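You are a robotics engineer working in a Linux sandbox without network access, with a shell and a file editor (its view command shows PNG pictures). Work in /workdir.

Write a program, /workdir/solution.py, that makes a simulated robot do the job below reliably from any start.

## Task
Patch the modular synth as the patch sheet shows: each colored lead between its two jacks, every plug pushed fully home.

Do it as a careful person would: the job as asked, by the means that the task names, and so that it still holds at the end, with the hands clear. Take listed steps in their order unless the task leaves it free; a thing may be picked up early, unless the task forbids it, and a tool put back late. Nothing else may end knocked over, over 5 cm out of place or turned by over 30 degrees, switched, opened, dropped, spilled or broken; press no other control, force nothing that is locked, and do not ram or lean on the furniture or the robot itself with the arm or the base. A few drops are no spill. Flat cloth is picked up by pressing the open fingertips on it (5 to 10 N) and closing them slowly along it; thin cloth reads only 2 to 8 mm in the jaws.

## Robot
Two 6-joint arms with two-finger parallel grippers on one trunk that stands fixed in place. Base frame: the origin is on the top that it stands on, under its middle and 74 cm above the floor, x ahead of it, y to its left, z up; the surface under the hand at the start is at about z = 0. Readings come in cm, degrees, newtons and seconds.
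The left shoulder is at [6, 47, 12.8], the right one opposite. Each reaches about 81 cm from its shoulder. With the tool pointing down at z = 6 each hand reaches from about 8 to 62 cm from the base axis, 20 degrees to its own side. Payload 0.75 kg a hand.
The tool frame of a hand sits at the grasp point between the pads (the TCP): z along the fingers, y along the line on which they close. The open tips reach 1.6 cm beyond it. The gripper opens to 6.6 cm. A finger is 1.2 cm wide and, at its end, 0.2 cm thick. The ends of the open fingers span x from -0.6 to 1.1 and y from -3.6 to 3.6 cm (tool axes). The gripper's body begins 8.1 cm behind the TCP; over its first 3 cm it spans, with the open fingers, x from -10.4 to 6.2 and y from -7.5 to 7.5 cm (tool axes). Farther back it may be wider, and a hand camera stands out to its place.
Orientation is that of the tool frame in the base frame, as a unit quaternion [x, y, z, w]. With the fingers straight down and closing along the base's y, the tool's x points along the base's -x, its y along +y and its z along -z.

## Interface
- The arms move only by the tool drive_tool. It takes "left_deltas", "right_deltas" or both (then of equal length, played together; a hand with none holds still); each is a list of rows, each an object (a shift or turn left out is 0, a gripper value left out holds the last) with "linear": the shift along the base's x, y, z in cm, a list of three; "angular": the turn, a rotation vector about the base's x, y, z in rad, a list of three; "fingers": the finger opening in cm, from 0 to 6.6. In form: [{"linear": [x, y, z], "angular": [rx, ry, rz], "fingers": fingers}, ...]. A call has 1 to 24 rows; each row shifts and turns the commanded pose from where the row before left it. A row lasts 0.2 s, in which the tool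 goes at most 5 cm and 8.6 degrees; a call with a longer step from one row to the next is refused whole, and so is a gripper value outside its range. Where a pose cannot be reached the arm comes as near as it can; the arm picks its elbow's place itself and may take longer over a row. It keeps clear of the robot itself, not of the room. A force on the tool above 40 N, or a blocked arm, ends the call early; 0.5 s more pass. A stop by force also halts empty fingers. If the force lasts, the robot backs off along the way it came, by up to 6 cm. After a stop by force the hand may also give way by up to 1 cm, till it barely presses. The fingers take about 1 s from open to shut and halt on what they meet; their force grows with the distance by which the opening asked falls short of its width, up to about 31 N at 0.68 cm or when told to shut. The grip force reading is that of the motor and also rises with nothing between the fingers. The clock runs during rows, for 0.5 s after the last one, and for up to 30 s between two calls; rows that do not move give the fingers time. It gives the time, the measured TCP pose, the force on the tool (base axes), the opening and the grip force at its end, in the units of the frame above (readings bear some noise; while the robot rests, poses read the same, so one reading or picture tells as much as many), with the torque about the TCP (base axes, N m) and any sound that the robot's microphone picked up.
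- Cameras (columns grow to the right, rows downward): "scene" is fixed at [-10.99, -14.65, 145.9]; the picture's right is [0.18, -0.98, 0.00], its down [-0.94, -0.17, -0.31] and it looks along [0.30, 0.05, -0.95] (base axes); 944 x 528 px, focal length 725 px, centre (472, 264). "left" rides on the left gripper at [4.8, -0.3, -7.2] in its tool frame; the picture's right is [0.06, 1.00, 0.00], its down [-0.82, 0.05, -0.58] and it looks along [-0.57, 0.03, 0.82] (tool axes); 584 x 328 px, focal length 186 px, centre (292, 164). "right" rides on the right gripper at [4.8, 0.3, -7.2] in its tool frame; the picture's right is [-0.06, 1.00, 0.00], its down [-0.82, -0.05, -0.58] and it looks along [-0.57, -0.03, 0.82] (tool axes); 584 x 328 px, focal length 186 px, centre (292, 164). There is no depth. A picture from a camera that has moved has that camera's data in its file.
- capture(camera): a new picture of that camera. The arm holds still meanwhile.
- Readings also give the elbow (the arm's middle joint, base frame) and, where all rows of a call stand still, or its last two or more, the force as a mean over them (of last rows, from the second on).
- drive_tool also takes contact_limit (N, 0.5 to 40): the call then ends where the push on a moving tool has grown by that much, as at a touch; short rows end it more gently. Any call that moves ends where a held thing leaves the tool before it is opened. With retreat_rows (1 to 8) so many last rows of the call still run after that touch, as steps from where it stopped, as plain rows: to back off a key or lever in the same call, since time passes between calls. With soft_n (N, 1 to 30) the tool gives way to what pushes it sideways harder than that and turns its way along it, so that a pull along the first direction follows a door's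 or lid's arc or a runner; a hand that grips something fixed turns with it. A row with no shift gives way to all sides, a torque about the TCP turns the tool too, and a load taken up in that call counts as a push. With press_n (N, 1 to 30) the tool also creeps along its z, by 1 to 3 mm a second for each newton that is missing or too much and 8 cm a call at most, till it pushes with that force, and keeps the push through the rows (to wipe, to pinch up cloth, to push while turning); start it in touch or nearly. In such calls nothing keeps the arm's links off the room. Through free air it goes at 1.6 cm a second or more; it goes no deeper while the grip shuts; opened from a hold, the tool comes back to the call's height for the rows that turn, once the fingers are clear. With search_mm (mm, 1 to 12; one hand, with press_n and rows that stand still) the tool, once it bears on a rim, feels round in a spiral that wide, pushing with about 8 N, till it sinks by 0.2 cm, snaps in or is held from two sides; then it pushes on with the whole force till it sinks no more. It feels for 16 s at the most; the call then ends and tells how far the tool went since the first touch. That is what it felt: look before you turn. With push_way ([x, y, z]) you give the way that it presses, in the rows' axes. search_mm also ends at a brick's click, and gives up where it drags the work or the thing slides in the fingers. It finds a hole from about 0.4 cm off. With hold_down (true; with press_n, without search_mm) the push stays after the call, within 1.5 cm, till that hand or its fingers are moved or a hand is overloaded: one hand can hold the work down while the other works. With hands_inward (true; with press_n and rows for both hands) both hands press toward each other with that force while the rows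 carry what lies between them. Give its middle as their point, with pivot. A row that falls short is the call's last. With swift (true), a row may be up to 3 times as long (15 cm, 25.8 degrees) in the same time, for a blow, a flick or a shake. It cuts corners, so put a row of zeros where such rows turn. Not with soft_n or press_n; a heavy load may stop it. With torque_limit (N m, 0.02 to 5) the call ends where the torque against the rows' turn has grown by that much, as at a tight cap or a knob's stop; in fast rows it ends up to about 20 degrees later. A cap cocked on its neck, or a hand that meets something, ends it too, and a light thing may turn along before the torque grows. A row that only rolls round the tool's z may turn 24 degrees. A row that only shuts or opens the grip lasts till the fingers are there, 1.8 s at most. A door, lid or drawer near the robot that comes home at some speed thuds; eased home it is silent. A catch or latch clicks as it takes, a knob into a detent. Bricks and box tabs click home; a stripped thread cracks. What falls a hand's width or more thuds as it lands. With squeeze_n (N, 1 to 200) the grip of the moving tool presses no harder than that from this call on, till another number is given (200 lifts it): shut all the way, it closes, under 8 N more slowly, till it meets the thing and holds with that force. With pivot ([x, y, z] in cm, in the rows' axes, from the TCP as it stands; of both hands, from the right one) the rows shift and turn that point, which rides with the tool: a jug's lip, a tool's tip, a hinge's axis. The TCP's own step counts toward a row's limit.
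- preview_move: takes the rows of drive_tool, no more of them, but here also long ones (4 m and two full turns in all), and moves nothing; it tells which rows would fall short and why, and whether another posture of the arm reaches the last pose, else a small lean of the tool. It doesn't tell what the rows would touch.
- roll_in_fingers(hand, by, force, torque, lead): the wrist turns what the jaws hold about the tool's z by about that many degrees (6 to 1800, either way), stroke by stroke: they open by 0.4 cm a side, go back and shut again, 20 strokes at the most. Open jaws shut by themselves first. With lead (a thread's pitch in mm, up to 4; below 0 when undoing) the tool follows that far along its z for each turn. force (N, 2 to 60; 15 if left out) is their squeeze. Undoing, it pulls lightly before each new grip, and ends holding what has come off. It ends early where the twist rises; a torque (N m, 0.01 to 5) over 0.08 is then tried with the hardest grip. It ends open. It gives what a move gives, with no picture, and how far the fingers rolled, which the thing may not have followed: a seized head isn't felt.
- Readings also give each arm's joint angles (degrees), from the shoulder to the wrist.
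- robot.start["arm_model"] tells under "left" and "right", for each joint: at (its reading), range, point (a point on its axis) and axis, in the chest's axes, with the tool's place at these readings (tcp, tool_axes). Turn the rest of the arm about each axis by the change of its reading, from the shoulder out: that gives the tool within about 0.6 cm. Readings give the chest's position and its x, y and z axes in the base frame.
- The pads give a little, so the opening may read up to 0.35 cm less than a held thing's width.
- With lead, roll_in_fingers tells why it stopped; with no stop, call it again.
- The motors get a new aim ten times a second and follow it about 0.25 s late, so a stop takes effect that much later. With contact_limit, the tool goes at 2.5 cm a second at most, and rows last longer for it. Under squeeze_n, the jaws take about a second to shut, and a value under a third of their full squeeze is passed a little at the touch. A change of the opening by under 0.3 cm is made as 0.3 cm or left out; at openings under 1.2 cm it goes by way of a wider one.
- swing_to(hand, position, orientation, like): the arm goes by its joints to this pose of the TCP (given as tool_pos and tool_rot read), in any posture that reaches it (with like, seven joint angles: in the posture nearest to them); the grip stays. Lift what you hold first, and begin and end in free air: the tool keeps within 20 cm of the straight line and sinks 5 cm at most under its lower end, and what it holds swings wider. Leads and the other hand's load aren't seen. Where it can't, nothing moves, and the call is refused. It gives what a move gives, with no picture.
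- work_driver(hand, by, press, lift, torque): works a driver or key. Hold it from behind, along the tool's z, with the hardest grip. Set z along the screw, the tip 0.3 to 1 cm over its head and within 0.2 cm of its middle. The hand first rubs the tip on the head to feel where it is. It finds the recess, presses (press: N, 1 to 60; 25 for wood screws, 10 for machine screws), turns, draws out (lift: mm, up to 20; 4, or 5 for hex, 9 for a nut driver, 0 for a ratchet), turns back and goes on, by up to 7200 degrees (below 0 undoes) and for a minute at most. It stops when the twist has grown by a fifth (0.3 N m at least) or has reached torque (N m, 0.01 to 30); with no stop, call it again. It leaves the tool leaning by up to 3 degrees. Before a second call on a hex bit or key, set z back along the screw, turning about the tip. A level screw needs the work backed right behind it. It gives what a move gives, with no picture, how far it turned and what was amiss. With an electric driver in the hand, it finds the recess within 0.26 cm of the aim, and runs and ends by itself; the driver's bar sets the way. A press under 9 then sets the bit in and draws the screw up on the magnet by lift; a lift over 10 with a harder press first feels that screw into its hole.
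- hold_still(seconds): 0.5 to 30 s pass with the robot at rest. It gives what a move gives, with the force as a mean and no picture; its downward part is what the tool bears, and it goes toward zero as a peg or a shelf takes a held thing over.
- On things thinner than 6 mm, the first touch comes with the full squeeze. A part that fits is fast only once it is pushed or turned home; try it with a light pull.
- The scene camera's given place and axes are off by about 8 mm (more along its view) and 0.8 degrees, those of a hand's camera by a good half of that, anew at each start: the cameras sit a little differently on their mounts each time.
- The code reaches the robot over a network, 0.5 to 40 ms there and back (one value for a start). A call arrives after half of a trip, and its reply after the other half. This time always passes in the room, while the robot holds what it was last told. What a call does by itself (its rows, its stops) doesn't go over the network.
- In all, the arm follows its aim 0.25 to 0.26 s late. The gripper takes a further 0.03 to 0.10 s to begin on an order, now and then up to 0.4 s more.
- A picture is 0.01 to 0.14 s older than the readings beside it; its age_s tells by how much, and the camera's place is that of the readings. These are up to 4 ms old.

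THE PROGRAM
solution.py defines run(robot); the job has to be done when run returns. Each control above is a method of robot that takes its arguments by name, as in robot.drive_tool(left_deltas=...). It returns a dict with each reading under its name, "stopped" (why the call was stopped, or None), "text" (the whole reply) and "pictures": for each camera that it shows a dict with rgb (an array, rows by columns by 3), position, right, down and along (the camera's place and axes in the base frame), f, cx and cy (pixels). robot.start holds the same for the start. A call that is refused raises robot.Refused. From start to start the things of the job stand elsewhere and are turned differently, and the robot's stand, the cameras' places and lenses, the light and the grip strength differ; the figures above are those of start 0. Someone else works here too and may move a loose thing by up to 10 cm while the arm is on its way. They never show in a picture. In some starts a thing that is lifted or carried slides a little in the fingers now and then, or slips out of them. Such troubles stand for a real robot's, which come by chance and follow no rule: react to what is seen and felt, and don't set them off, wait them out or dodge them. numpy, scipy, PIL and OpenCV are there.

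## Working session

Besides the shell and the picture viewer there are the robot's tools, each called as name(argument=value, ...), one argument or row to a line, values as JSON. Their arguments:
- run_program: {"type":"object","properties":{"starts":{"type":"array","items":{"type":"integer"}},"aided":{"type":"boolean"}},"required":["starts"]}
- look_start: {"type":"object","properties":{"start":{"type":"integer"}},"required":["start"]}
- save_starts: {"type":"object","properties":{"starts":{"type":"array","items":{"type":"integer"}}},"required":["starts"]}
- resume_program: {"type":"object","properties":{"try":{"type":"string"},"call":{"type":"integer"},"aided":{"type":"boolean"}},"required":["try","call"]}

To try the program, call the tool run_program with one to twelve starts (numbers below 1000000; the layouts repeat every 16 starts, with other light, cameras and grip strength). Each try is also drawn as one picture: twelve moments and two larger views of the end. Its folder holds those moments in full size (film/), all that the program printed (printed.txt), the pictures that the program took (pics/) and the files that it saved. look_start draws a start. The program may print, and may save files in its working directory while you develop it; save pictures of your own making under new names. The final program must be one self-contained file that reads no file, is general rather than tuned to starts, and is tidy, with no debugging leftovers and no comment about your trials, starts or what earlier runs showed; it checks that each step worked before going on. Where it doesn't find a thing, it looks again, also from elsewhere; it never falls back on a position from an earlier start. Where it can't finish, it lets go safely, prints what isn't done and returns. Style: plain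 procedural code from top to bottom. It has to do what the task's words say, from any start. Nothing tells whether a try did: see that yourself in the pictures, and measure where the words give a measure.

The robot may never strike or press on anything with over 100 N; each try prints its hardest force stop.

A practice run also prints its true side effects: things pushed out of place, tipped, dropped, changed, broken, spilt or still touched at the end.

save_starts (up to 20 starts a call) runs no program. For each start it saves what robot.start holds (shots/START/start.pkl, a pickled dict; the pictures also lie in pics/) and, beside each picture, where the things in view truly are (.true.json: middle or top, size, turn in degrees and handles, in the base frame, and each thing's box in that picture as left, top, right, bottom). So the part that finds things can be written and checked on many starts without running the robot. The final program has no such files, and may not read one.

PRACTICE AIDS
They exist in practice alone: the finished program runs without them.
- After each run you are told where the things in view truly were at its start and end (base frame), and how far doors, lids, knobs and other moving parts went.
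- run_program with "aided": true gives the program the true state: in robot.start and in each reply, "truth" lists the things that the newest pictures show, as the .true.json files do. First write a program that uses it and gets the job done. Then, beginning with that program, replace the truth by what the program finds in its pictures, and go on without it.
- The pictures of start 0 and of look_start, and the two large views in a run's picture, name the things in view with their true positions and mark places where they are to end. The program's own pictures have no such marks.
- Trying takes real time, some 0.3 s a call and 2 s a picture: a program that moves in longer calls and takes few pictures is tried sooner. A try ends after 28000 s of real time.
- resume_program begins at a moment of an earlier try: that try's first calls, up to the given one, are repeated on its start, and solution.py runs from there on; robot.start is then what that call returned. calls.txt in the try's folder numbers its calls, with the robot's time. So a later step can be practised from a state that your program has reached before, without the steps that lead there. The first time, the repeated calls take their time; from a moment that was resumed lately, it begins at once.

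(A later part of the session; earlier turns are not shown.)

run_program(
  starts=[2,15],
  aided=true,
)

```text
start 2: the program crashed; ended at 1902 s after 1707 calls; force stops 0; side effects: modular blue lead a is still touched; modular blue lead b is still touched; picture: runs/028_start2/film.png
truly, at the start (base frame, cm): yellow patch lead middle [39.9, 25.9, 0.4]; yellow plug middle [37.8, 38.7, 0.7], turned -180.0 degrees; yellow plug middle [41.9, 38.7, 0.7], turned -180.0 degrees; green patch lead middle [36.3, -54.1, 0.6]; green plug middle [23.3, -53.2, 0.7], turned -103.0 degrees; green plug middle [24.2, -49.0, 0.7], turned -107.0 degrees; red patch lead middle [37.1, -37.3, 0.6]; red plug middle [24.4, -40.0, 0.7], turned -88.0 degrees; red plug middle [24.2, -35.6, 0.7], turned -92.0 degrees; blue patch lead middle [15.7, 29.7, 0.6]; blue plug middle [21.6, 41.3, 0.7], turned 143.0 degrees; blue plug middle [25.1, 38.7, 0.7], turned 139.0 degrees; orange patch lead middle [44.6, 28.6, 0.8]; orange plug middle [47.3, 41.4, 0.7], turned 157.0 degrees; orange plug middle [51.2, 39.8, 0.7], turned 155.0 degrees; modular synth middle [31.7, -10.1, 3.8], turned -88.0 degrees
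truly, at the end (base frame, cm): yellow patch lead middle [35.7, -1.7, 15.3]; yellow plug middle [29.7, -1.9, 6.3], turned -45.0 degrees; yellow plug middle [29.8, 1.6, 6.3], turned -51.0 degrees; green patch lead middle [36.3, -54.1, 0.6]; green plug middle [24.2, -49.0, 0.7], turned -107.0 degrees; red patch lead middle [37.1, -37.3, 0.6]; red plug middle [24.4, -40.0, 0.7], turned -88.0 degrees; red plug middle [24.2, -35.6, 0.7], turned -92.0 degrees; blue patch lead middle [36.3, -19.7, 20.0]; blue plug middle [28.4, -29.0, 20.8], turned -38.0 degrees; blue plug middle [28.3, -10.8, 13.2], turned -75.0 degrees; orange patch lead middle [32.9, -23.9, 9.7]; orange plug middle [24.6, -24.5, 6.3], turned -43.0 degrees; orange plug middle [29.3, -17.6, 6.3], turned -96.0 degrees; modular synth middle [30.7, -10.7, 3.8], turned -91.0 degrees; patch sheet middle [58.0, -6.2, 13.3], turned -92.0 degrees
Traceback (most recent call last):
  File "solution.py", line 1589, in run
    try: _run(robot)
         ~~~~^^^^^^^
  File "solution.py", line 1536, in run
    patch_lead(colour, patch[colour])
    ~~~~~~~~~~^^^^^^^^^^^^^^^^^^^^^^^
  File "solution.py", line 1448, in patch_lead
    if S['reading']['time'] < PATIENCE and advance(colour, pair):
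                                           ~~~~~~~^^^^^^^^^^^^^^
  File "solution.py", line 1433, in advance
    if not any(firm(hand) and plug_in(hand, jacks[hand] if jacks[hand] in vacant else vacant[0]) for _ in range(2)):
           ~~~^^^^^^^^^^^^^^^^^^^^^^^^^^^^^^^^^^^^^^^^^^^^^^^^^^^^^^^^^^^^^^^^^^^^^^^^^^^^^^^^^^^^^^^^^^^^^^^^^^^^^
  File "solution.py", line 1433, in <genexpr>
    if not any(firm(hand) and plug_in(hand, jacks[hand] if jacks[hand] in vacant else vacant[0]) for _ in range(2)):
                              ~~~~~~~^^^^^^^^^^^^^^^^^^^^^^^^^^^^^^^^^^^^^^^^^^^^^^^^^^^^^^^^^^^
  File "solution.py", line 1406, in plug_in
    if not insert(hand, jack, heading):
           ~~~~~~^^^^^^^^^^^^^^^^^^^^^
  File "solution.py", line 1327, in insert
    if not line_up(hand, jack, heading):
           ~~~~~~~^^^^^^^^^^^^^^^^^^^^^
  File "solution.py", line 1289, in line_up
    found |= track_panel(views[-1]) or (not found and track_panel(views[-1], wide=True))
             ~~~~~~~~~~~^^^^^^^^^^^
  File "solution.py", line 622, in track_panel
    dev('      track', wide, jacks, share, miss[:3], np.degrees(miss[3:]))
    ~~~^^^^^^^^^^^^^^^^^^^^^^^^^^^^^^^^^^^^^^^^^^^^^^^^^^^^^^^^^^^^^^^^^^^
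  File "solution.py", line 1596, in dev
    if os.path.exists('/workdir/STOP') or S['reading']['time']>LIMIT: raise SystemError('stop')
                                                                      ^^^^^^^^^^^^^^^^^^^^^^^^^
SystemError: stop

start 15: the program crashed; ended at 677 s after 536 calls; force stops 6, the hardest at 40 N; side effects: modular was pushed out of place; modular blue lead a is still touched; modular blue lead b is still touched; modular orange lead is still touched; picture: runs/028_start15/film.png
truly, at the start (base frame, cm): yellow patch lead middle [40.2, 25.9, 0.6]; yellow plug middle [38.0, 38.7, 0.7], turned 180.0 degrees; yellow plug middle [42.4, 38.8, 0.7], turned 176.0 degrees; green patch lead middle [36.8, -51.1, 0.6]; green plug middle [23.8, -53.0, 0.7], turned -91.0 degrees; green plug middle [24.0, -49.0, 0.7], turned -92.0 degrees; red patch lead middle [35.5, -44.2, 0.4]; red plug middle [23.2, -39.9, 0.7], turned -120.0 degrees; red plug middle [25.5, -35.8, 0.7], turned -126.0 degrees; blue patch lead middle [27.1, 26.1, 0.6]; blue plug middle [28.5, 39.1, 0.7], turned 165.0 degrees; blue plug middle [32.7, 38.0, 0.7], turned 160.0 degrees; orange patch lead middle [50.4, 27.2, 0.6]; orange plug middle [47.1, 39.8, 0.7], turned -175.0 degrees; orange plug middle [51.5, 40.2, 0.7], turned -179.0 degrees; modular synth middle [31.5, -11.5, 3.8], turned -76.0 degrees
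truly, at the end (base frame, cm): yellow patch lead middle [40.2, 25.9, 0.6]; yellow plug middle [38.0, 38.7, 0.7], turned 180.0 degrees; yellow plug middle [42.4, 38.8, 0.7], turned 176.0 degrees; green patch lead middle [36.8, -51.1, 0.6]; green plug middle [23.8, -53.0, 0.7], turned -91.0 degrees; green plug middle [24.0, -49.0, 0.7], turned -92.0 degrees; red patch lead middle [35.5, -44.2, 0.4]; red plug middle [23.2, -39.9, 0.7], turned -120.0 degrees; red plug middle [25.5, -35.8, 0.7], turned -126.0 degrees; blue patch lead middle [27.7, -21.1, 17.4]; blue plug middle [21.4, -34.5, 3.8], turned -84.0 degrees; blue plug middle [27.3, -7.8, 18.6], turned 33.0 degrees; orange patch lead middle [6.2, -5.7, 8.6]; orange plug middle [14.1, -2.5, 6.3], turned -179.0 degrees; orange plug middle [6.5, -5.8, 6.3], turned -84.0 degrees; modular synth middle [19.0, 2.7, 3.8], turned -124.0 degrees
truly, parts that move: yellow mailer tuck flap turns from 90 (shut) to 0 (open) degrees: -0 at the start, -0 to -0 on the way, -0 at the end
Traceback (most recent call last):
  File "solution.py", line 1589, in run
    try: _run(robot)
         ~~~~^^^^^^^
  File "solution.py", line 1536, in run
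    patch_lead(colour, patch[colour])
    ~~~~~~~~~~^^^^^^^^^^^^^^^^^^^^^^^
  File "solution.py", line 1448, in patch_lead
    if S['reading']['time'] < PATIENCE and advance(colour, pair):
                                           ~~~~~~~^^^^^^^^^^^^^^
  File "solution.py", line 1434, in advance
    lay_down(hand)
    ~~~~~~~~^^^^^^
  File "solution.py", line 1163, in lay_down
    dev('laid down', hand, tool(hand)[0])
    ~~~^^^^^^^^^^^^^^^^^^^^^^^^^^^^^^^^^^
  File "solution.py", line 1595, in dev
    if TROUBLE[0]>MAXT: raise SystemError('trouble')
                        ^^^^^^^^^^^^^^^^^^^^^^^^^^^^
SystemError: trouble
```

```bash
cd /workdir; ls STOP 2>/dev/null; python3 sm.py 028_start2; python3 sm.py 028_start15
```

```text
34 48s yellow  v2: srchL2 pickL [L 33]
49 79s yellow L v2: D hh pickR [R 34]
69 112s yellow L R v2: [L 34] IN
108 153s yellow R v1: [R 33] IN
143 191s yellow  v0: home:-0.00 home:-0.03
180 236s orange  v2: srchL2 pickL [L 34]
195 256s orange L v2: D hhh pickR [R 35]
217 294s orange L R v2: [L 39] IN
262 342s orange R v1: [R 35] miss [R 34] miss [R 33] IN
338 420s orange  v0: home:0.03 home:-0.02
376 467s blue  v2: srchL0 srchL1 pickL [L 34]
396 495s blue L v2: D hh pickR [R 31]
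416 527s blue L R v2: [L 34] IN
465 579s blue R v1: [R 31] IN [R 33] IN [R 35] IN [R 38] miss [R 34] IN [R 36] miss [R 36] miss [R 34] miss [R 33] IN [R 35] miss [R 34] IN [R 36] miss LAYR
840 960s blue  v1: pickL [L 32 z0.1 q1.0]
853 975s blue L v2: D hh pickR pickR pickR [R 35]
877 1012s blue L R v2: [L 33 z0.2 q1.0] IN
916 1056s blue R v1: [R 35] IN [R 32] miss [R 27] IN [R 29] miss [R 27] IN [R 28] miss [R 27] miss [R 26] miss [R 24] miss [R 22 z0.8 q0.6] LAYR
1207 1352s blue  v1: pickL [L 35 z0.0 q1.0]
1220 1367s blue L v2: D hhhh pickR [R 37 z0.4 q1.0]
1243 1408s blue L R v2: [L 32 z0.1 q1.0] IN
1298 1469s blue R v1: [R 37] IN [R 33] miss [R 31] IN [R 33] miss [R 30] IN [R 32] miss [R 30] miss [R 27] miss [R 26] IN [R 26] miss [R 25] IN [R 28 z1.0 q0.7] miss LAYR
1665 1841s blue  v1: pickL [L 30]
1679 1856s blue L v2: D hh pickR pickR [R 39 z0.4 q1.0]
1700 1892s blue L R v2:
32 43s orange  v2: srchL0 srchL0 srchR0 srchR0 srchL2 pickL [L 35]
66 101s orange L v2: D hh pickR [R 32]
85 133s orange L R v2: [L 36] IN
115 167s orange R v1: [R 34] IN
142 198s orange  v0: home:-0.00 home:-0.04
184 247s blue  v2: srchL2 pickL [L 30]
199 266s blue L v2: D hh pickR [R 35]
219 298s blue L R v2: [L 30] IN
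264 346s blue R v1: [R 32] IN [R 35] IN [R 39] IN
364 450s blue  v0: home:None
388 473s blue  v1: pickL [L 46 z0.3 q1.0]
405 493s blue L v2: D D <stopped in row 9 (left hand): the force on the too> D <stopped in row 9 (left hand): the force on the too> D <stopped in row 10 (left hand): the force on the to> D <stopped in row 11 (left hand): the force on the to> D <stopped in row 9 (left hand): the force on the too> D <stopped in row 10 (left hand):
417 521s blue  v2: srchL2 pickL pickL [L 35]
434 538s blue L v2: D <left-tool> LOST LEFT
439 552s blue  v2: srchL0 srchL0 srchL0 srchL0 srchL0 srchR0 srchR0 srchL0 srchL0 srchR2 pickR <heard: pop> [R 45]
494 617s blue R v2: D hh pickL [L 37]
513 648s blue R L v2: tog-1.1 tog0.5 [R 44] [R 45] LAYR
```

```bash
cd /workdir; ls; wc -l src/*.py; cat mk.sh; cat src/z_dev.py
```

```text
dev
ed.py
last.sh
lg.sh
mk.sh
mont.py
old
pics
runs
sel.py
sh.sh
shots
sm.py
solution.py
src
start0
t13.py
t14.py
t15.py
t16.py
t17.py
t18.py
t19.py
t20.py
t21.py
t22.py
t23.py
t24.py
t25.py
t26.py
t27.py
t28.py
t29.py
t30.py
t31.py
t32.py
t33.py
t34.py
t35.py
t36.py
t37.py
t38.py
t39.py
t40.py
t41.py
t42.py
t43.py
t44.py
t45.py
t46.py
v
  201 src/a_model.py
  229 src/b_motion.py
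  269 src/c_panel.py
  198 src/d_plugs.py
   58 src/e_sheet.py
  256 src/f_grip.py
  250 src/g_patch.py
   83 src/h_run.py
   16 src/x4.py
   17 src/x5.py
   53 src/z_dev.py
 1630 total
cd /workdir; cat $(for f in "$@"; do ls src/$f*.py; done) src/z_dev.py > solution.py; python3 -c "import ast;ast.parse(open('solution.py').read())"


import pickle, glob, os, time
LOG=[]; CALLS=[0]; MAXCK=45
def fmt(a):
    if isinstance(a,np.ndarray): return np.array2string(a,precision=2,suppress_small=True,max_line_width=300)
    if isinstance(a,(float,np.floating)): return '%.2f'%a
    if isinstance(a,(tuple,list)): return '('+' '.join(fmt(b) for b in a)+')'
    return str(a)
def dev(*a):
    with open('dev.txt','a') as f: f.write('[%d %.0fs] '%(CALLS[0],S['reading']['time'])+' '.join(fmt(b) for b in a)+'\n')
def snap(): S['robot'].capture(camera='scene')
class Spy:
    def __init__(s,r): s.r=r; s.start=r.start; s.Refused=r.Refused
    def __getattr__(s,n):
        def call(**k):
            r=getattr(s.r,n)(**k); CALLS[0]+=1
            if n=='capture': LOG.append(dict(call=CALLS[0],cam=k['camera'],truth=r.get('truth'),state=S['state'].copy(),reading={a:b for a,b in S['reading'].items() if a not in('pictures','truth')},held=dict(S['held']),white=S['white'],colour=S['colour'],sheet=S['sheet'],standing=dict(S['standing']),mount=S['mount'],pic={a:b for a,b in r['pictures'][k['camera']].items() if a!='rgb'}))
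            else:
                extra=[l for l in r['text'].split('\n') if l.strip() and not l.startswith(('left','right','chest','time','truth','stops so far'))]
                if extra: dev('   >>',str(extra)[:400])
            return r
        return call
def checkpoint(tag):
    dev('== checkpoint',tag)
    if os.path.exists('/workdir/STOP'): raise SystemError('stop')
    S['cks']=S.get('cks',0)+1
    if S['cks']>MAXCK: raise SystemError('too many steps')
    os.makedirs('ck',exist_ok=True)
    pickle.dump({k:v for k,v in S.items() if k!='robot' and k!='reading'}|{'key':key_of(S['reading']),'calls':CALLS[0]},open('ck/%04d.pkl'%CALLS[0],'wb'))
    pickle.dump(LOG,open('log.pkl','wb'))
def key_of(r): return np.r_[r['left_tool_pos'],r['right_tool_pos'],r['time']/20]
_begin=begin
def begin(robot):
    robot=Spy(robot)
    if robot.start.get('time',1)==0: return _begin(robot)
    now=robot.start if 'left_tool_pos' in robot.start else robot.r.hold_still(seconds=0.5)
    cks=[pickle.load(open(f,'rb')) for f in sorted(glob.glob('/workdir/runs/*/ck/*.pkl'))[-600:]]
    ck=min(cks[::-1],key=lambda c:np.abs(c['key']-key_of(now)).max())
    ck.setdefault('home',{j:True for j,c in ck['standing'].items() if c in ck.get('done',[])})
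    S.update(ck); S.update(robot=robot,reading=now,resumed=True); CALLS[0]=ck['calls']+(now is not robot.start)
    dev('resumed',np.abs(ck['key']-key_of(now)).max())
_run=run
def run(robot):
    try: _run(robot)
    finally: pickle.dump(LOG,open('log.pkl','wb'))
_dev=dev
def dev(*a):
    _dev(*a)
    TROUBLE[0]+={'!! lost':1,'laid down':1,'search':.12,'   nothing hangs':.3}.get(a[0] if isinstance(a[0],str) else '',0)
    if TROUBLE[0]>MAXT: raise SystemError('trouble')
    if os.path.exists('/workdir/STOP') or S['reading']['time']>LIMIT: raise SystemError('stop')
LIMIT=1900; TROUBLE=[0]; MAXT=5
```

```bash
cd /workdir; cat src/a_model.py src/b_motion.py
```

```text
"""Patches the modular synth as the patch sheet shows. Lengths are in cm, joint angles in degrees.

The hand cameras calibrate both arms on the synth's printed panel and read the sheet. Each plug is then
picked up, stood in its jack, let go and pushed home on its shoulder.
"""
import functools
import itertools

import cv2
import numpy as np
from scipy.spatial.transform import Rotation

HANDS = ('left', 'right')
SIDE = {'left': 1, 'right': -1}
OTHER = {'left': 'right', 'right': 'left'}
UP = np.array([0., 0., 1.])

# Arm: joint ranges kept to, half the play that friction leaves, and the give of each joint (degrees per N m).
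LOW = np.array([-150, -85, 16, -135, 10, -172])
HIGH = np.array([150, 68, 163, 135, 122, 172])
PLAY = np.array([.2, .5, .34, .12, .04, .08])
GIVE = np.array([.45, .27, .21, .95, .5, 1.1])
PAD = np.array([0, 0, 1.1])
TIP_CORNER = np.array([.78, 0, 1.6])

# Panel frame: origin in the middle of the panel's face, x toward the knobs, y to the left.
PANEL_Z = 6.2
UPPER, LOWER = -1.2, -5.8
JACKS = {'SEQ CLOCK': (UPPER, 15.75), 'SEQ PITCH': (UPPER, 12.25), 'SEQ GATE': (LOWER, 14),
         'OSC PITCH': (UPPER, 8.75), 'OSC RAMP': (UPPER, 5.25), 'OSC PULSE': (LOWER, 7),
         'FILTER IN': (UPPER, 1.75), 'FILTER OUT': (UPPER, -1.75), 'FILTER CUTOFF': (LOWER, 0),
         'ENV OUT': (UPPER, -7), 'ENV GATE': (LOWER, -7),
         'AMP IN': (UPPER, -12.25), 'AMP OUT': (UPPER, -15.75), 'AMP LEVEL': (LOWER, -14)}
KNOBS = np.array([(4., y) for y in np.arange(-15.75, 16, 3.5)])
RING_RADIUS, KNOB_RADIUS = .85, .83
# The sheet leans back and shows the panel's layout at this scale, with its middle this far up the slope.
SHEET_LEAN, SHEET_SCALE, SHEET_MIDDLE = np.radians(30), 1.1, 17.55

# A plug is a pair: the root of its pin and the way that the pin points.
PIN, COLLAR, BODY_END, GRIP_AT, CORD = 3.1, .56, 3.1, 2., 34.
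USUAL_GRIP = PAD + GRIP_AT * np.array([.82, 0, .57]), np.array([.82, 0, .57])
# At this height a hand passes over the loops of patched leads.
OVER_LOOPS = 27
# No new step is begun after this many seconds.
PATIENCE = 6000
# The leads' colours: hue, its tolerance, and the least saturation.
COLOURS = {'red': (-1, 12, .55), 'orange': (24, 10, .68), 'yellow': (53, 16, .58), 'green': (133, 28, .38),
           'blue': (228, 25, .45)}

S = {}


def unit(v):
    return np.asarray(v, float) / (np.linalg.norm(v) + 1e-12)


def rz(degrees):
    c, s = np.cos(np.radians(degrees)), np.sin(np.radians(degrees))
    return np.array([[c, -s, 0], [s, c, 0], [0, 0, 1]])


def ry(degrees):
    c, s = np.cos(np.radians(degrees)), np.sin(np.radians(degrees))
    return np.array([[c, 0, s], [0, 1, 0], [-s, 0, c]])


def turn(vector):
    return cv2.Rodrigues(np.asarray(vector, float))[0]


def turn_of(matrix):
    return Rotation.from_matrix(matrix).as_rotvec()


def bearing(v):
    return np.degrees(np.arctan2(v[1], v[0]))


def wrap(degrees):
    return (degrees + 180) % 360 - 180


def frame(z, x):
    z = unit(z)
    x = unit(x - z * np.dot(x, z))
    return np.c_[x, np.cross(z, x), z]


def shoulder(hand):
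    return np.array([6, 47 * SIDE[hand], 12.8])


def chain(hand, q):
    """The joints' points and axes, and the tool's pose."""
    s = -SIDE[hand]
    upper = rz(s * q[0]) @ ry(q[1])
    fore = upper @ ry(q[2])
    rolled = fore @ rz(s * q[3])
    axes = rolled @ ry(q[4]) @ rz(s * q[5])
    base = shoulder(hand)
    elbow = base + upper @ [6, 0, 30]
    wrist = elbow + 30 * fore[:, 2]
    return ([base, base, elbow, wrist, wrist, wrist],
            [s * UP, upper[:, 1], upper[:, 1], s * fore[:, 2], rolled[:, 1], s * axes[:, 2]],
            (wrist + 19.97 * axes[:, 2], axes))


def forward(hand, q):
    return chain(hand, q)[2]


def inverse(hand, point, axes, slack=0.):
    """Joint angles for a pose of the tool, or None where it is out of range."""
    s = -SIDE[hand]
    w = point - 19.97 * axes[:, 2] - shoulder(hand)
    link, crank = np.hypot(6, 30), np.degrees(np.arctan2(6, 30))
    c = (w @ w - link ** 2 - 900) / (60 * link)
    if abs(c) > 1:
        return None
    bend = np.arccos(c)
    lift = np.degrees(np.arctan2(np.hypot(w[0], w[1]), w[2]) - np.arctan2(30 * np.sin(bend), link + 30 * c))
    bend = np.degrees(bend)
    m = (rz(bearing(w)) @ ry(lift + bend)).T @ axes
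    q = np.array([s * bearing(w), lift - crank, bend + crank, s * bearing(m[:2, 2]),
                  np.degrees(np.arccos(np.clip(m[2, 2], -1, 1))), s * bearing([-m[2, 0], m[2, 1]])])
    return q if np.all(q > LOW - slack) and np.all(q < HIGH + slack) else None


def errors(hand, state=None):
    """The arm's calibration: six joint offsets, the camera's shift and the camera's turn on its mount."""
    first = 3 + 12 * HANDS.index(hand)
    return (S['state'] if state is None else state)[first:first + 12]


def read_joints(hand):
    return np.delete(S['reading'][hand + '_joint angles'], 2)


def joints(hand):
    return read_joints(hand) + errors(hand)[:6]


def tool(hand):
    return forward(hand, joints(hand))


def opening(hand):
    return S['reading'][hand + '_width']


def upthrust(hand):
    return S['reading'][hand + '_wrist_force'][2]


def mount(hand, state=None):
    """The camera's pose in the tool frame."""
    e = errors(hand, state)
    place, axes = S['mount'][hand]
    return place + e[6:9], turn(np.radians(e[9:])) @ axes


def camera(hand, read, state=None):
    point, axes = forward(hand, read + errors(hand, state)[:6])
    place, tilt = mount(hand, state)
    return point + axes @ place, axes @ tilt


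def panel(state=None):
    x, y, yaw = (S['state'] if state is None else state)[:3]
    return np.array([x, y, PANEL_Z]), rz(yaw)


def on_panel(x, y, z=0.):
    origin, axes = panel()
    return origin + axes @ [x, y, z]


def jack_point(name):
    return on_panel(*JACKS[name])


def tip_of(plug, beyond=0.):
    return plug[0] + (PIN + beyond) * plug[1]


def middle_of(plug):
    return plug[0] - GRIP_AT * plug[1]


def spot_of(hand, at):
    """Where a point of the tool is."""
    point, axes = tool(hand)
    return point + axes @ at


def in_tool(pose, plug):
    return pose[1].T @ (plug[0] - pose[0]), pose[1].T @ plug[1]


def in_room(pose, held):
    return pose[0] + pose[1] @ held[0], pose[1] @ held[1]


def box_distance(points, low, high):
    d = np.maximum(np.subtract(low, points), points - high)
    return np.linalg.norm(np.maximum(d, 0), axis=-1) + np.minimum(d.max(-1), 0)


def rod_distance(points, a, b):
    way = np.subtract(b, a)
    t = np.clip((points - a) @ way / (way @ way), 0, 1)
    return np.linalg.norm(points - a - t[..., None] * way, axis=-1)


def room_distance(points, skip=None, tall=4):
    """How far points are from the synth, the plugs in it (up to that height), the sheet and the robot's stand."""
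    origin, axes = panel()
    local = (points - origin) @ axes
    d = [box_distance(local, [-9.2, -18.5, -20], [9.2, 18.5, .1]),
         box_distance(local, [3.1, -16.7, -1], [4.9, 16.7, 1.4]),
         rod_distance(points, [0, 0, 0], [0, 0, 3]) - 5.2, rod_distance(points, [0, 0, 0], [-4, 0, 80]) - 3.2]
    d += [rod_distance(points, shoulder(h) * [1, 1, 0] - 9 * UP, shoulder(h) - 10 * UP) - 11 for h in HANDS]
    d += [rod_distance(local, JACKS[j] + (0,), JACKS[j] + (tall,)) - .65 for j in S['standing'] if j != skip]
    if S['sheet'] is not None:
        origin, axes = S['sheet']
        d.append(box_distance((points - origin) @ axes, [0, -21, -15], [31, 21, 0]))
    return np.min(d, axis=0)


def arm_spheres(hand, q, width):
    """Balls that fill the arm: middles, radii, and which ones may reach the table."""
    half = [(.1, width / 2 + .2, 1., .6), (.1, width / 2 + .7, -1.2, .9), (.1, width / 2 + 1.4, -3.6, 1.4),
            (.1, width / 2 + 2, -6.2, 1.9), (0, 5.6, -9.8, 2.2), (0, 2.4, -10, 2.6), (4.7, .6, -8.4, 1.5),
            (-9.5, 1.4, -10.3, .8), (-10.3, 1.4, -11.6, .8), (-7, .5, -12.4, 1.8)]
    balls = np.array(half + [(x, -y, z, r) for x, y, z, r in half] + [(0, 0, -14.5, 3.5), (0, 0, -20, 4)])
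    points, _, (tcp, axes) = chain(hand, q)
    return (np.vstack([tcp + balls[:, :3] @ axes.T, np.linspace(points[3], points[2], 5)[1:]]),
            np.r_[balls[:, 3], 3.5, 3.5, 3.5, 4], np.r_[balls[:, 2] > -4, np.zeros(4)])


def cord_end(hand, q):
    return tip_of(in_room(forward(hand, q), S['held'][hand]), -7.2)


def clearance(hand, q, width=None, skip=None, low=False, partner=None):
    """The least gap between the arm and the room or the other arm, or the slack of the held lead if that is less.

    With low, the fingers may come down to the table; partner is the other arm's posture, if not its present one.
    """
    other = OTHER[hand]
    partner = joints(other) if partner is None else partner
    middles, radii, ends = arm_spheres(hand, q, opening(hand) if width is None else width)
    others, sizes, _ = arm_spheres(other, partner, opening(other))
    apart = (np.linalg.norm(middles[:, None] - others, axis=2) - sizes).min(1) - 1
    gap = (np.min([room_distance(middles, skip), middles[:, 2] + 10 * low * ends, apart], axis=0) - radii).min()
    if hand in S['held']:
        fixed = [jack_point(j) + 5 * UP for j in S['standing'] if S['standing'][j] == S['colour']]
        fixed += [cord_end(other, partner)] if other in S['held'] else []
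        tip = tip_of(in_room(forward(hand, q), S['held'][hand]))
        gap = min([gap, room_distance(tip[None], skip)[0], tip[2] + 10 * low]
                  + [CORD - np.linalg.norm(cord_end(hand, q) - end) for end in fixed])
    return gap


def drive(aims, fingers=None, **options):
    """Sends hands through poses given as the motors read them; tells whether they got through.

    Where a held plug slips out meanwhile, that hand opens and the step under way is interrupted.
    """
    rows = {hand: [] for hand in aims}
    for poses in zip(*aims.values()):
        steps = [(p - S['aim'][hand][0], turn_of(r @ S['aim'][hand][1].T)) for hand, (p, r) in zip(aims, poses)]
        count = int(max(max(np.linalg.norm(shift) / 4.8, np.linalg.norm(twist) / .145) for shift, twist in steps)) + 1
        for hand, pose, (shift, twist) in zip(aims, poses, steps):
            rows[hand] += [{'linear': list(shift / count), 'angular': list(twist / count)}] * count
            S['aim'][hand] = pose
    if fingers is not None:
        for hand in rows:
            rows[hand][0] = dict(rows[hand][0], fingers=fingers)
    for first in range(0, max(map(len, rows.values())), 24):
        S['reading'] = S['robot'].drive_tool(**{h + '_deltas': rows[h][first:first + 24] for h in rows}, **options)
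        lost = [hand for hand in S['held'] if not .8 < opening(hand) < 1.6]
        if lost or S['reading']['stopped']:
            for hand in rows:
                anchor(hand)
            for hand in lost:
                dev('!! lost', hand, opening(hand))
                S['seen'][S['colour']] = tool(hand)[0]
                del S['held'][hand]
            if lost:
                drive({hand: [S['aim'][hand]] for hand in lost}, 2.6)
                raise InterruptedError
            return False
    return True


def anchor(hand):
    """Takes the place where the hand has come to rest as the start of its next move."""
    S['aim'][hand] = forward(hand, read_joints(hand) + S['slack'][hand])


def play(hand, q):
    """How far each joint trails its command; in the first three this grows with the arm's reach."""
    reach = np.linalg.norm((chain(hand, q)[0][3] - shoulder(hand))[:2])
    return PLAY * np.repeat([max(reach / 30, .85), 1], 3)


def follow(paths, fingers=None, **options):
    """Moves arms through true joint angles, leading each joint by the play that its friction takes up."""
    aims = {hand: [] for hand in paths}
    for hand, path in paths.items():
        last = joints(hand)
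        for q in path:
            moving = np.abs(q - last) > .07
            S['slack'][hand] = np.where(moving, play(hand, q) * np.sign(q - last), S['slack'][hand])
            last = np.where(moving, q, last)
            aims[hand].append(forward(hand, last - errors(hand)[:6] + S['slack'][hand]))
    through = drive(aims, fingers, **options)
    for hand in paths:
        anchor(hand)
    return through


def grip(hand, width):
    drive({hand: [S['aim'][hand]]}, width)


def wait(hand, seconds):
    drive({hand: [S['aim'][hand]] * int(seconds / .2)})


def spaced(paths, speed):
    """Samples fine paths of equal length into rows, at that many cm a second, starting and ending gently."""
    steps = []
    for hand, path in paths.items():
        poses = [forward(hand, q) for q in path]
        steps.append([max(np.linalg.norm(b[0] - a[0]) / (speed * .2), np.linalg.norm(turn_of(b[1] @ a[1].T)) / .13,
                          np.abs(qb - qa).max() / 10, 1e-6) for a, b, qa, qb in zip(poses, poses[1:], path, path[1:])])
    times = np.r_[0, np.cumsum(np.max(steps, axis=0))]
    rates = np.r_[.5, np.ones(max(int(np.ceil(times[-1] - 1.2)), 0)), .5, .2]
    at = np.cumsum(rates) / rates.sum() * times[-1]
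    return {hand: np.transpose([np.interp(at, times, column) for column in np.transpose(path)])
            for hand, path in paths.items()}


def sweep(start, end):
    return list(np.linspace(start, end, int(np.abs(end - start).max() / 4) + 2))


def straight(hand, start, end):
    """Joint angles along a straight line between two poses, or None where a part of it is out of reach."""
    twist = turn_of(end[1] @ start[1].T)
    count = int(max(np.linalg.norm(end[0] - start[0]) / 1.5, np.linalg.norm(twist) / .08)) + 2
    path = [inverse(hand, start[0] + t * (end[0] - start[0]), turn(t * twist) @ start[1], 2.5)
            for t in np.linspace(0, 1, count)]
    if any(q is None for q in path) or np.abs(np.diff(path, axis=0)).max() > 40:
        return None
    return path


def slide(hand, point, axes=None, speed=10, **options):
    """Moves the tool along a straight line; tells whether it got through."""
    now = tool(hand)
    path = straight(hand, now, (point, now[1] if axes is None else axes))
    return path is not None and follow(spaced({hand: path}, speed), **options)


def settle(hand, point, axes, tolerance=.1, at=PAD):
    """Corrects the tool until its point `at` rests where that pose puts it."""
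    q = inverse(hand, point, axes, 2.5)
    for attempt in range(5):
        miss = np.linalg.norm(spot_of(hand, at) - point - axes @ at)
        if miss < tolerance * (1 + attempt / 4) or q is None or not follow({hand: [q]}):
            break
    return miss


def raised(hand, q, height):
    """A way up from a posture to that height, drawing in toward the shoulder where the arm is too short."""
    point, axes = forward(hand, q)
    if point[2] >= height:
        return [q]
    inward = unit((shoulder(hand) - point) * [1, 1, 0])
    for share in (0, .25, .5, 1):
        path = straight(hand, (point, axes), (point + (height - point[2]) * (UP + share * inward), axes))
        if path is not None:
            return path
    return [q]


def route(hand, start, goal, width, height=0):
    """A path between two postures that keeps off the room, over a higher way where the direct one does not."""
    best = None
    ends = min(clearance(hand, q, width) for q in (start, goal))
    for z in [height] + [z for z in (14, 19, 24, 30, 36) if z > height]:
        out, back = raised(hand, start, z), raised(hand, goal, z)
        path = out + sweep(out[-1], back[-1]) + back[::-1]
        gap = min(clearance(hand, q, width) for q in path)
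        if best is None or gap > best[0] + .2:
            best = gap, path
        if gap > min(2.5, ends - .3):
            break
    return best[1] if best[0] > min(.8, ends - .3) else None


def travel(hand, goal, fingers=None, speed=20, height=0):
    """Moves to a posture by a clear route, at that height unless it is near; tells whether it got there."""
    if goal is None:
        return False
    far = np.linalg.norm((forward(hand, goal)[0] - tool(hand)[0])[:2]) > 10
    path = route(hand, joints(hand), goal, max(opening(hand), fingers or 0), height * far)
    return path is not None and follow(spaced({hand: path}, speed), fingers)


def together(goals, speed=12):
    """Moves both arms to their postures at once, if that way is clear; tells whether they got there."""
    if any(q is None for q in goals.values()):
        return False
    paths = {hand: np.linspace(joints(hand), goals[hand], 25) for hand in HANDS}
    gaps = [min(clearance(hand, paths[hand][k], partner=paths[OTHER[hand]][k]) for hand in HANDS) for k in range(25)]
    dev('together', min(gaps), gaps[0], gaps[-1])
    return min(gaps) > min(.8, gaps[0] - .3) and follow(spaced(paths, speed))


def parking(hand):
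    return inverse(hand, np.array([27, 48 * SIDE[hand], 27.]), frame([.25, 0, -1], [-1, 0, 0]))


def park(hand):
    return np.abs(joints(hand) - parking(hand)).max() < 8 or travel(hand, parking(hand), height=OVER_LOOPS)
```

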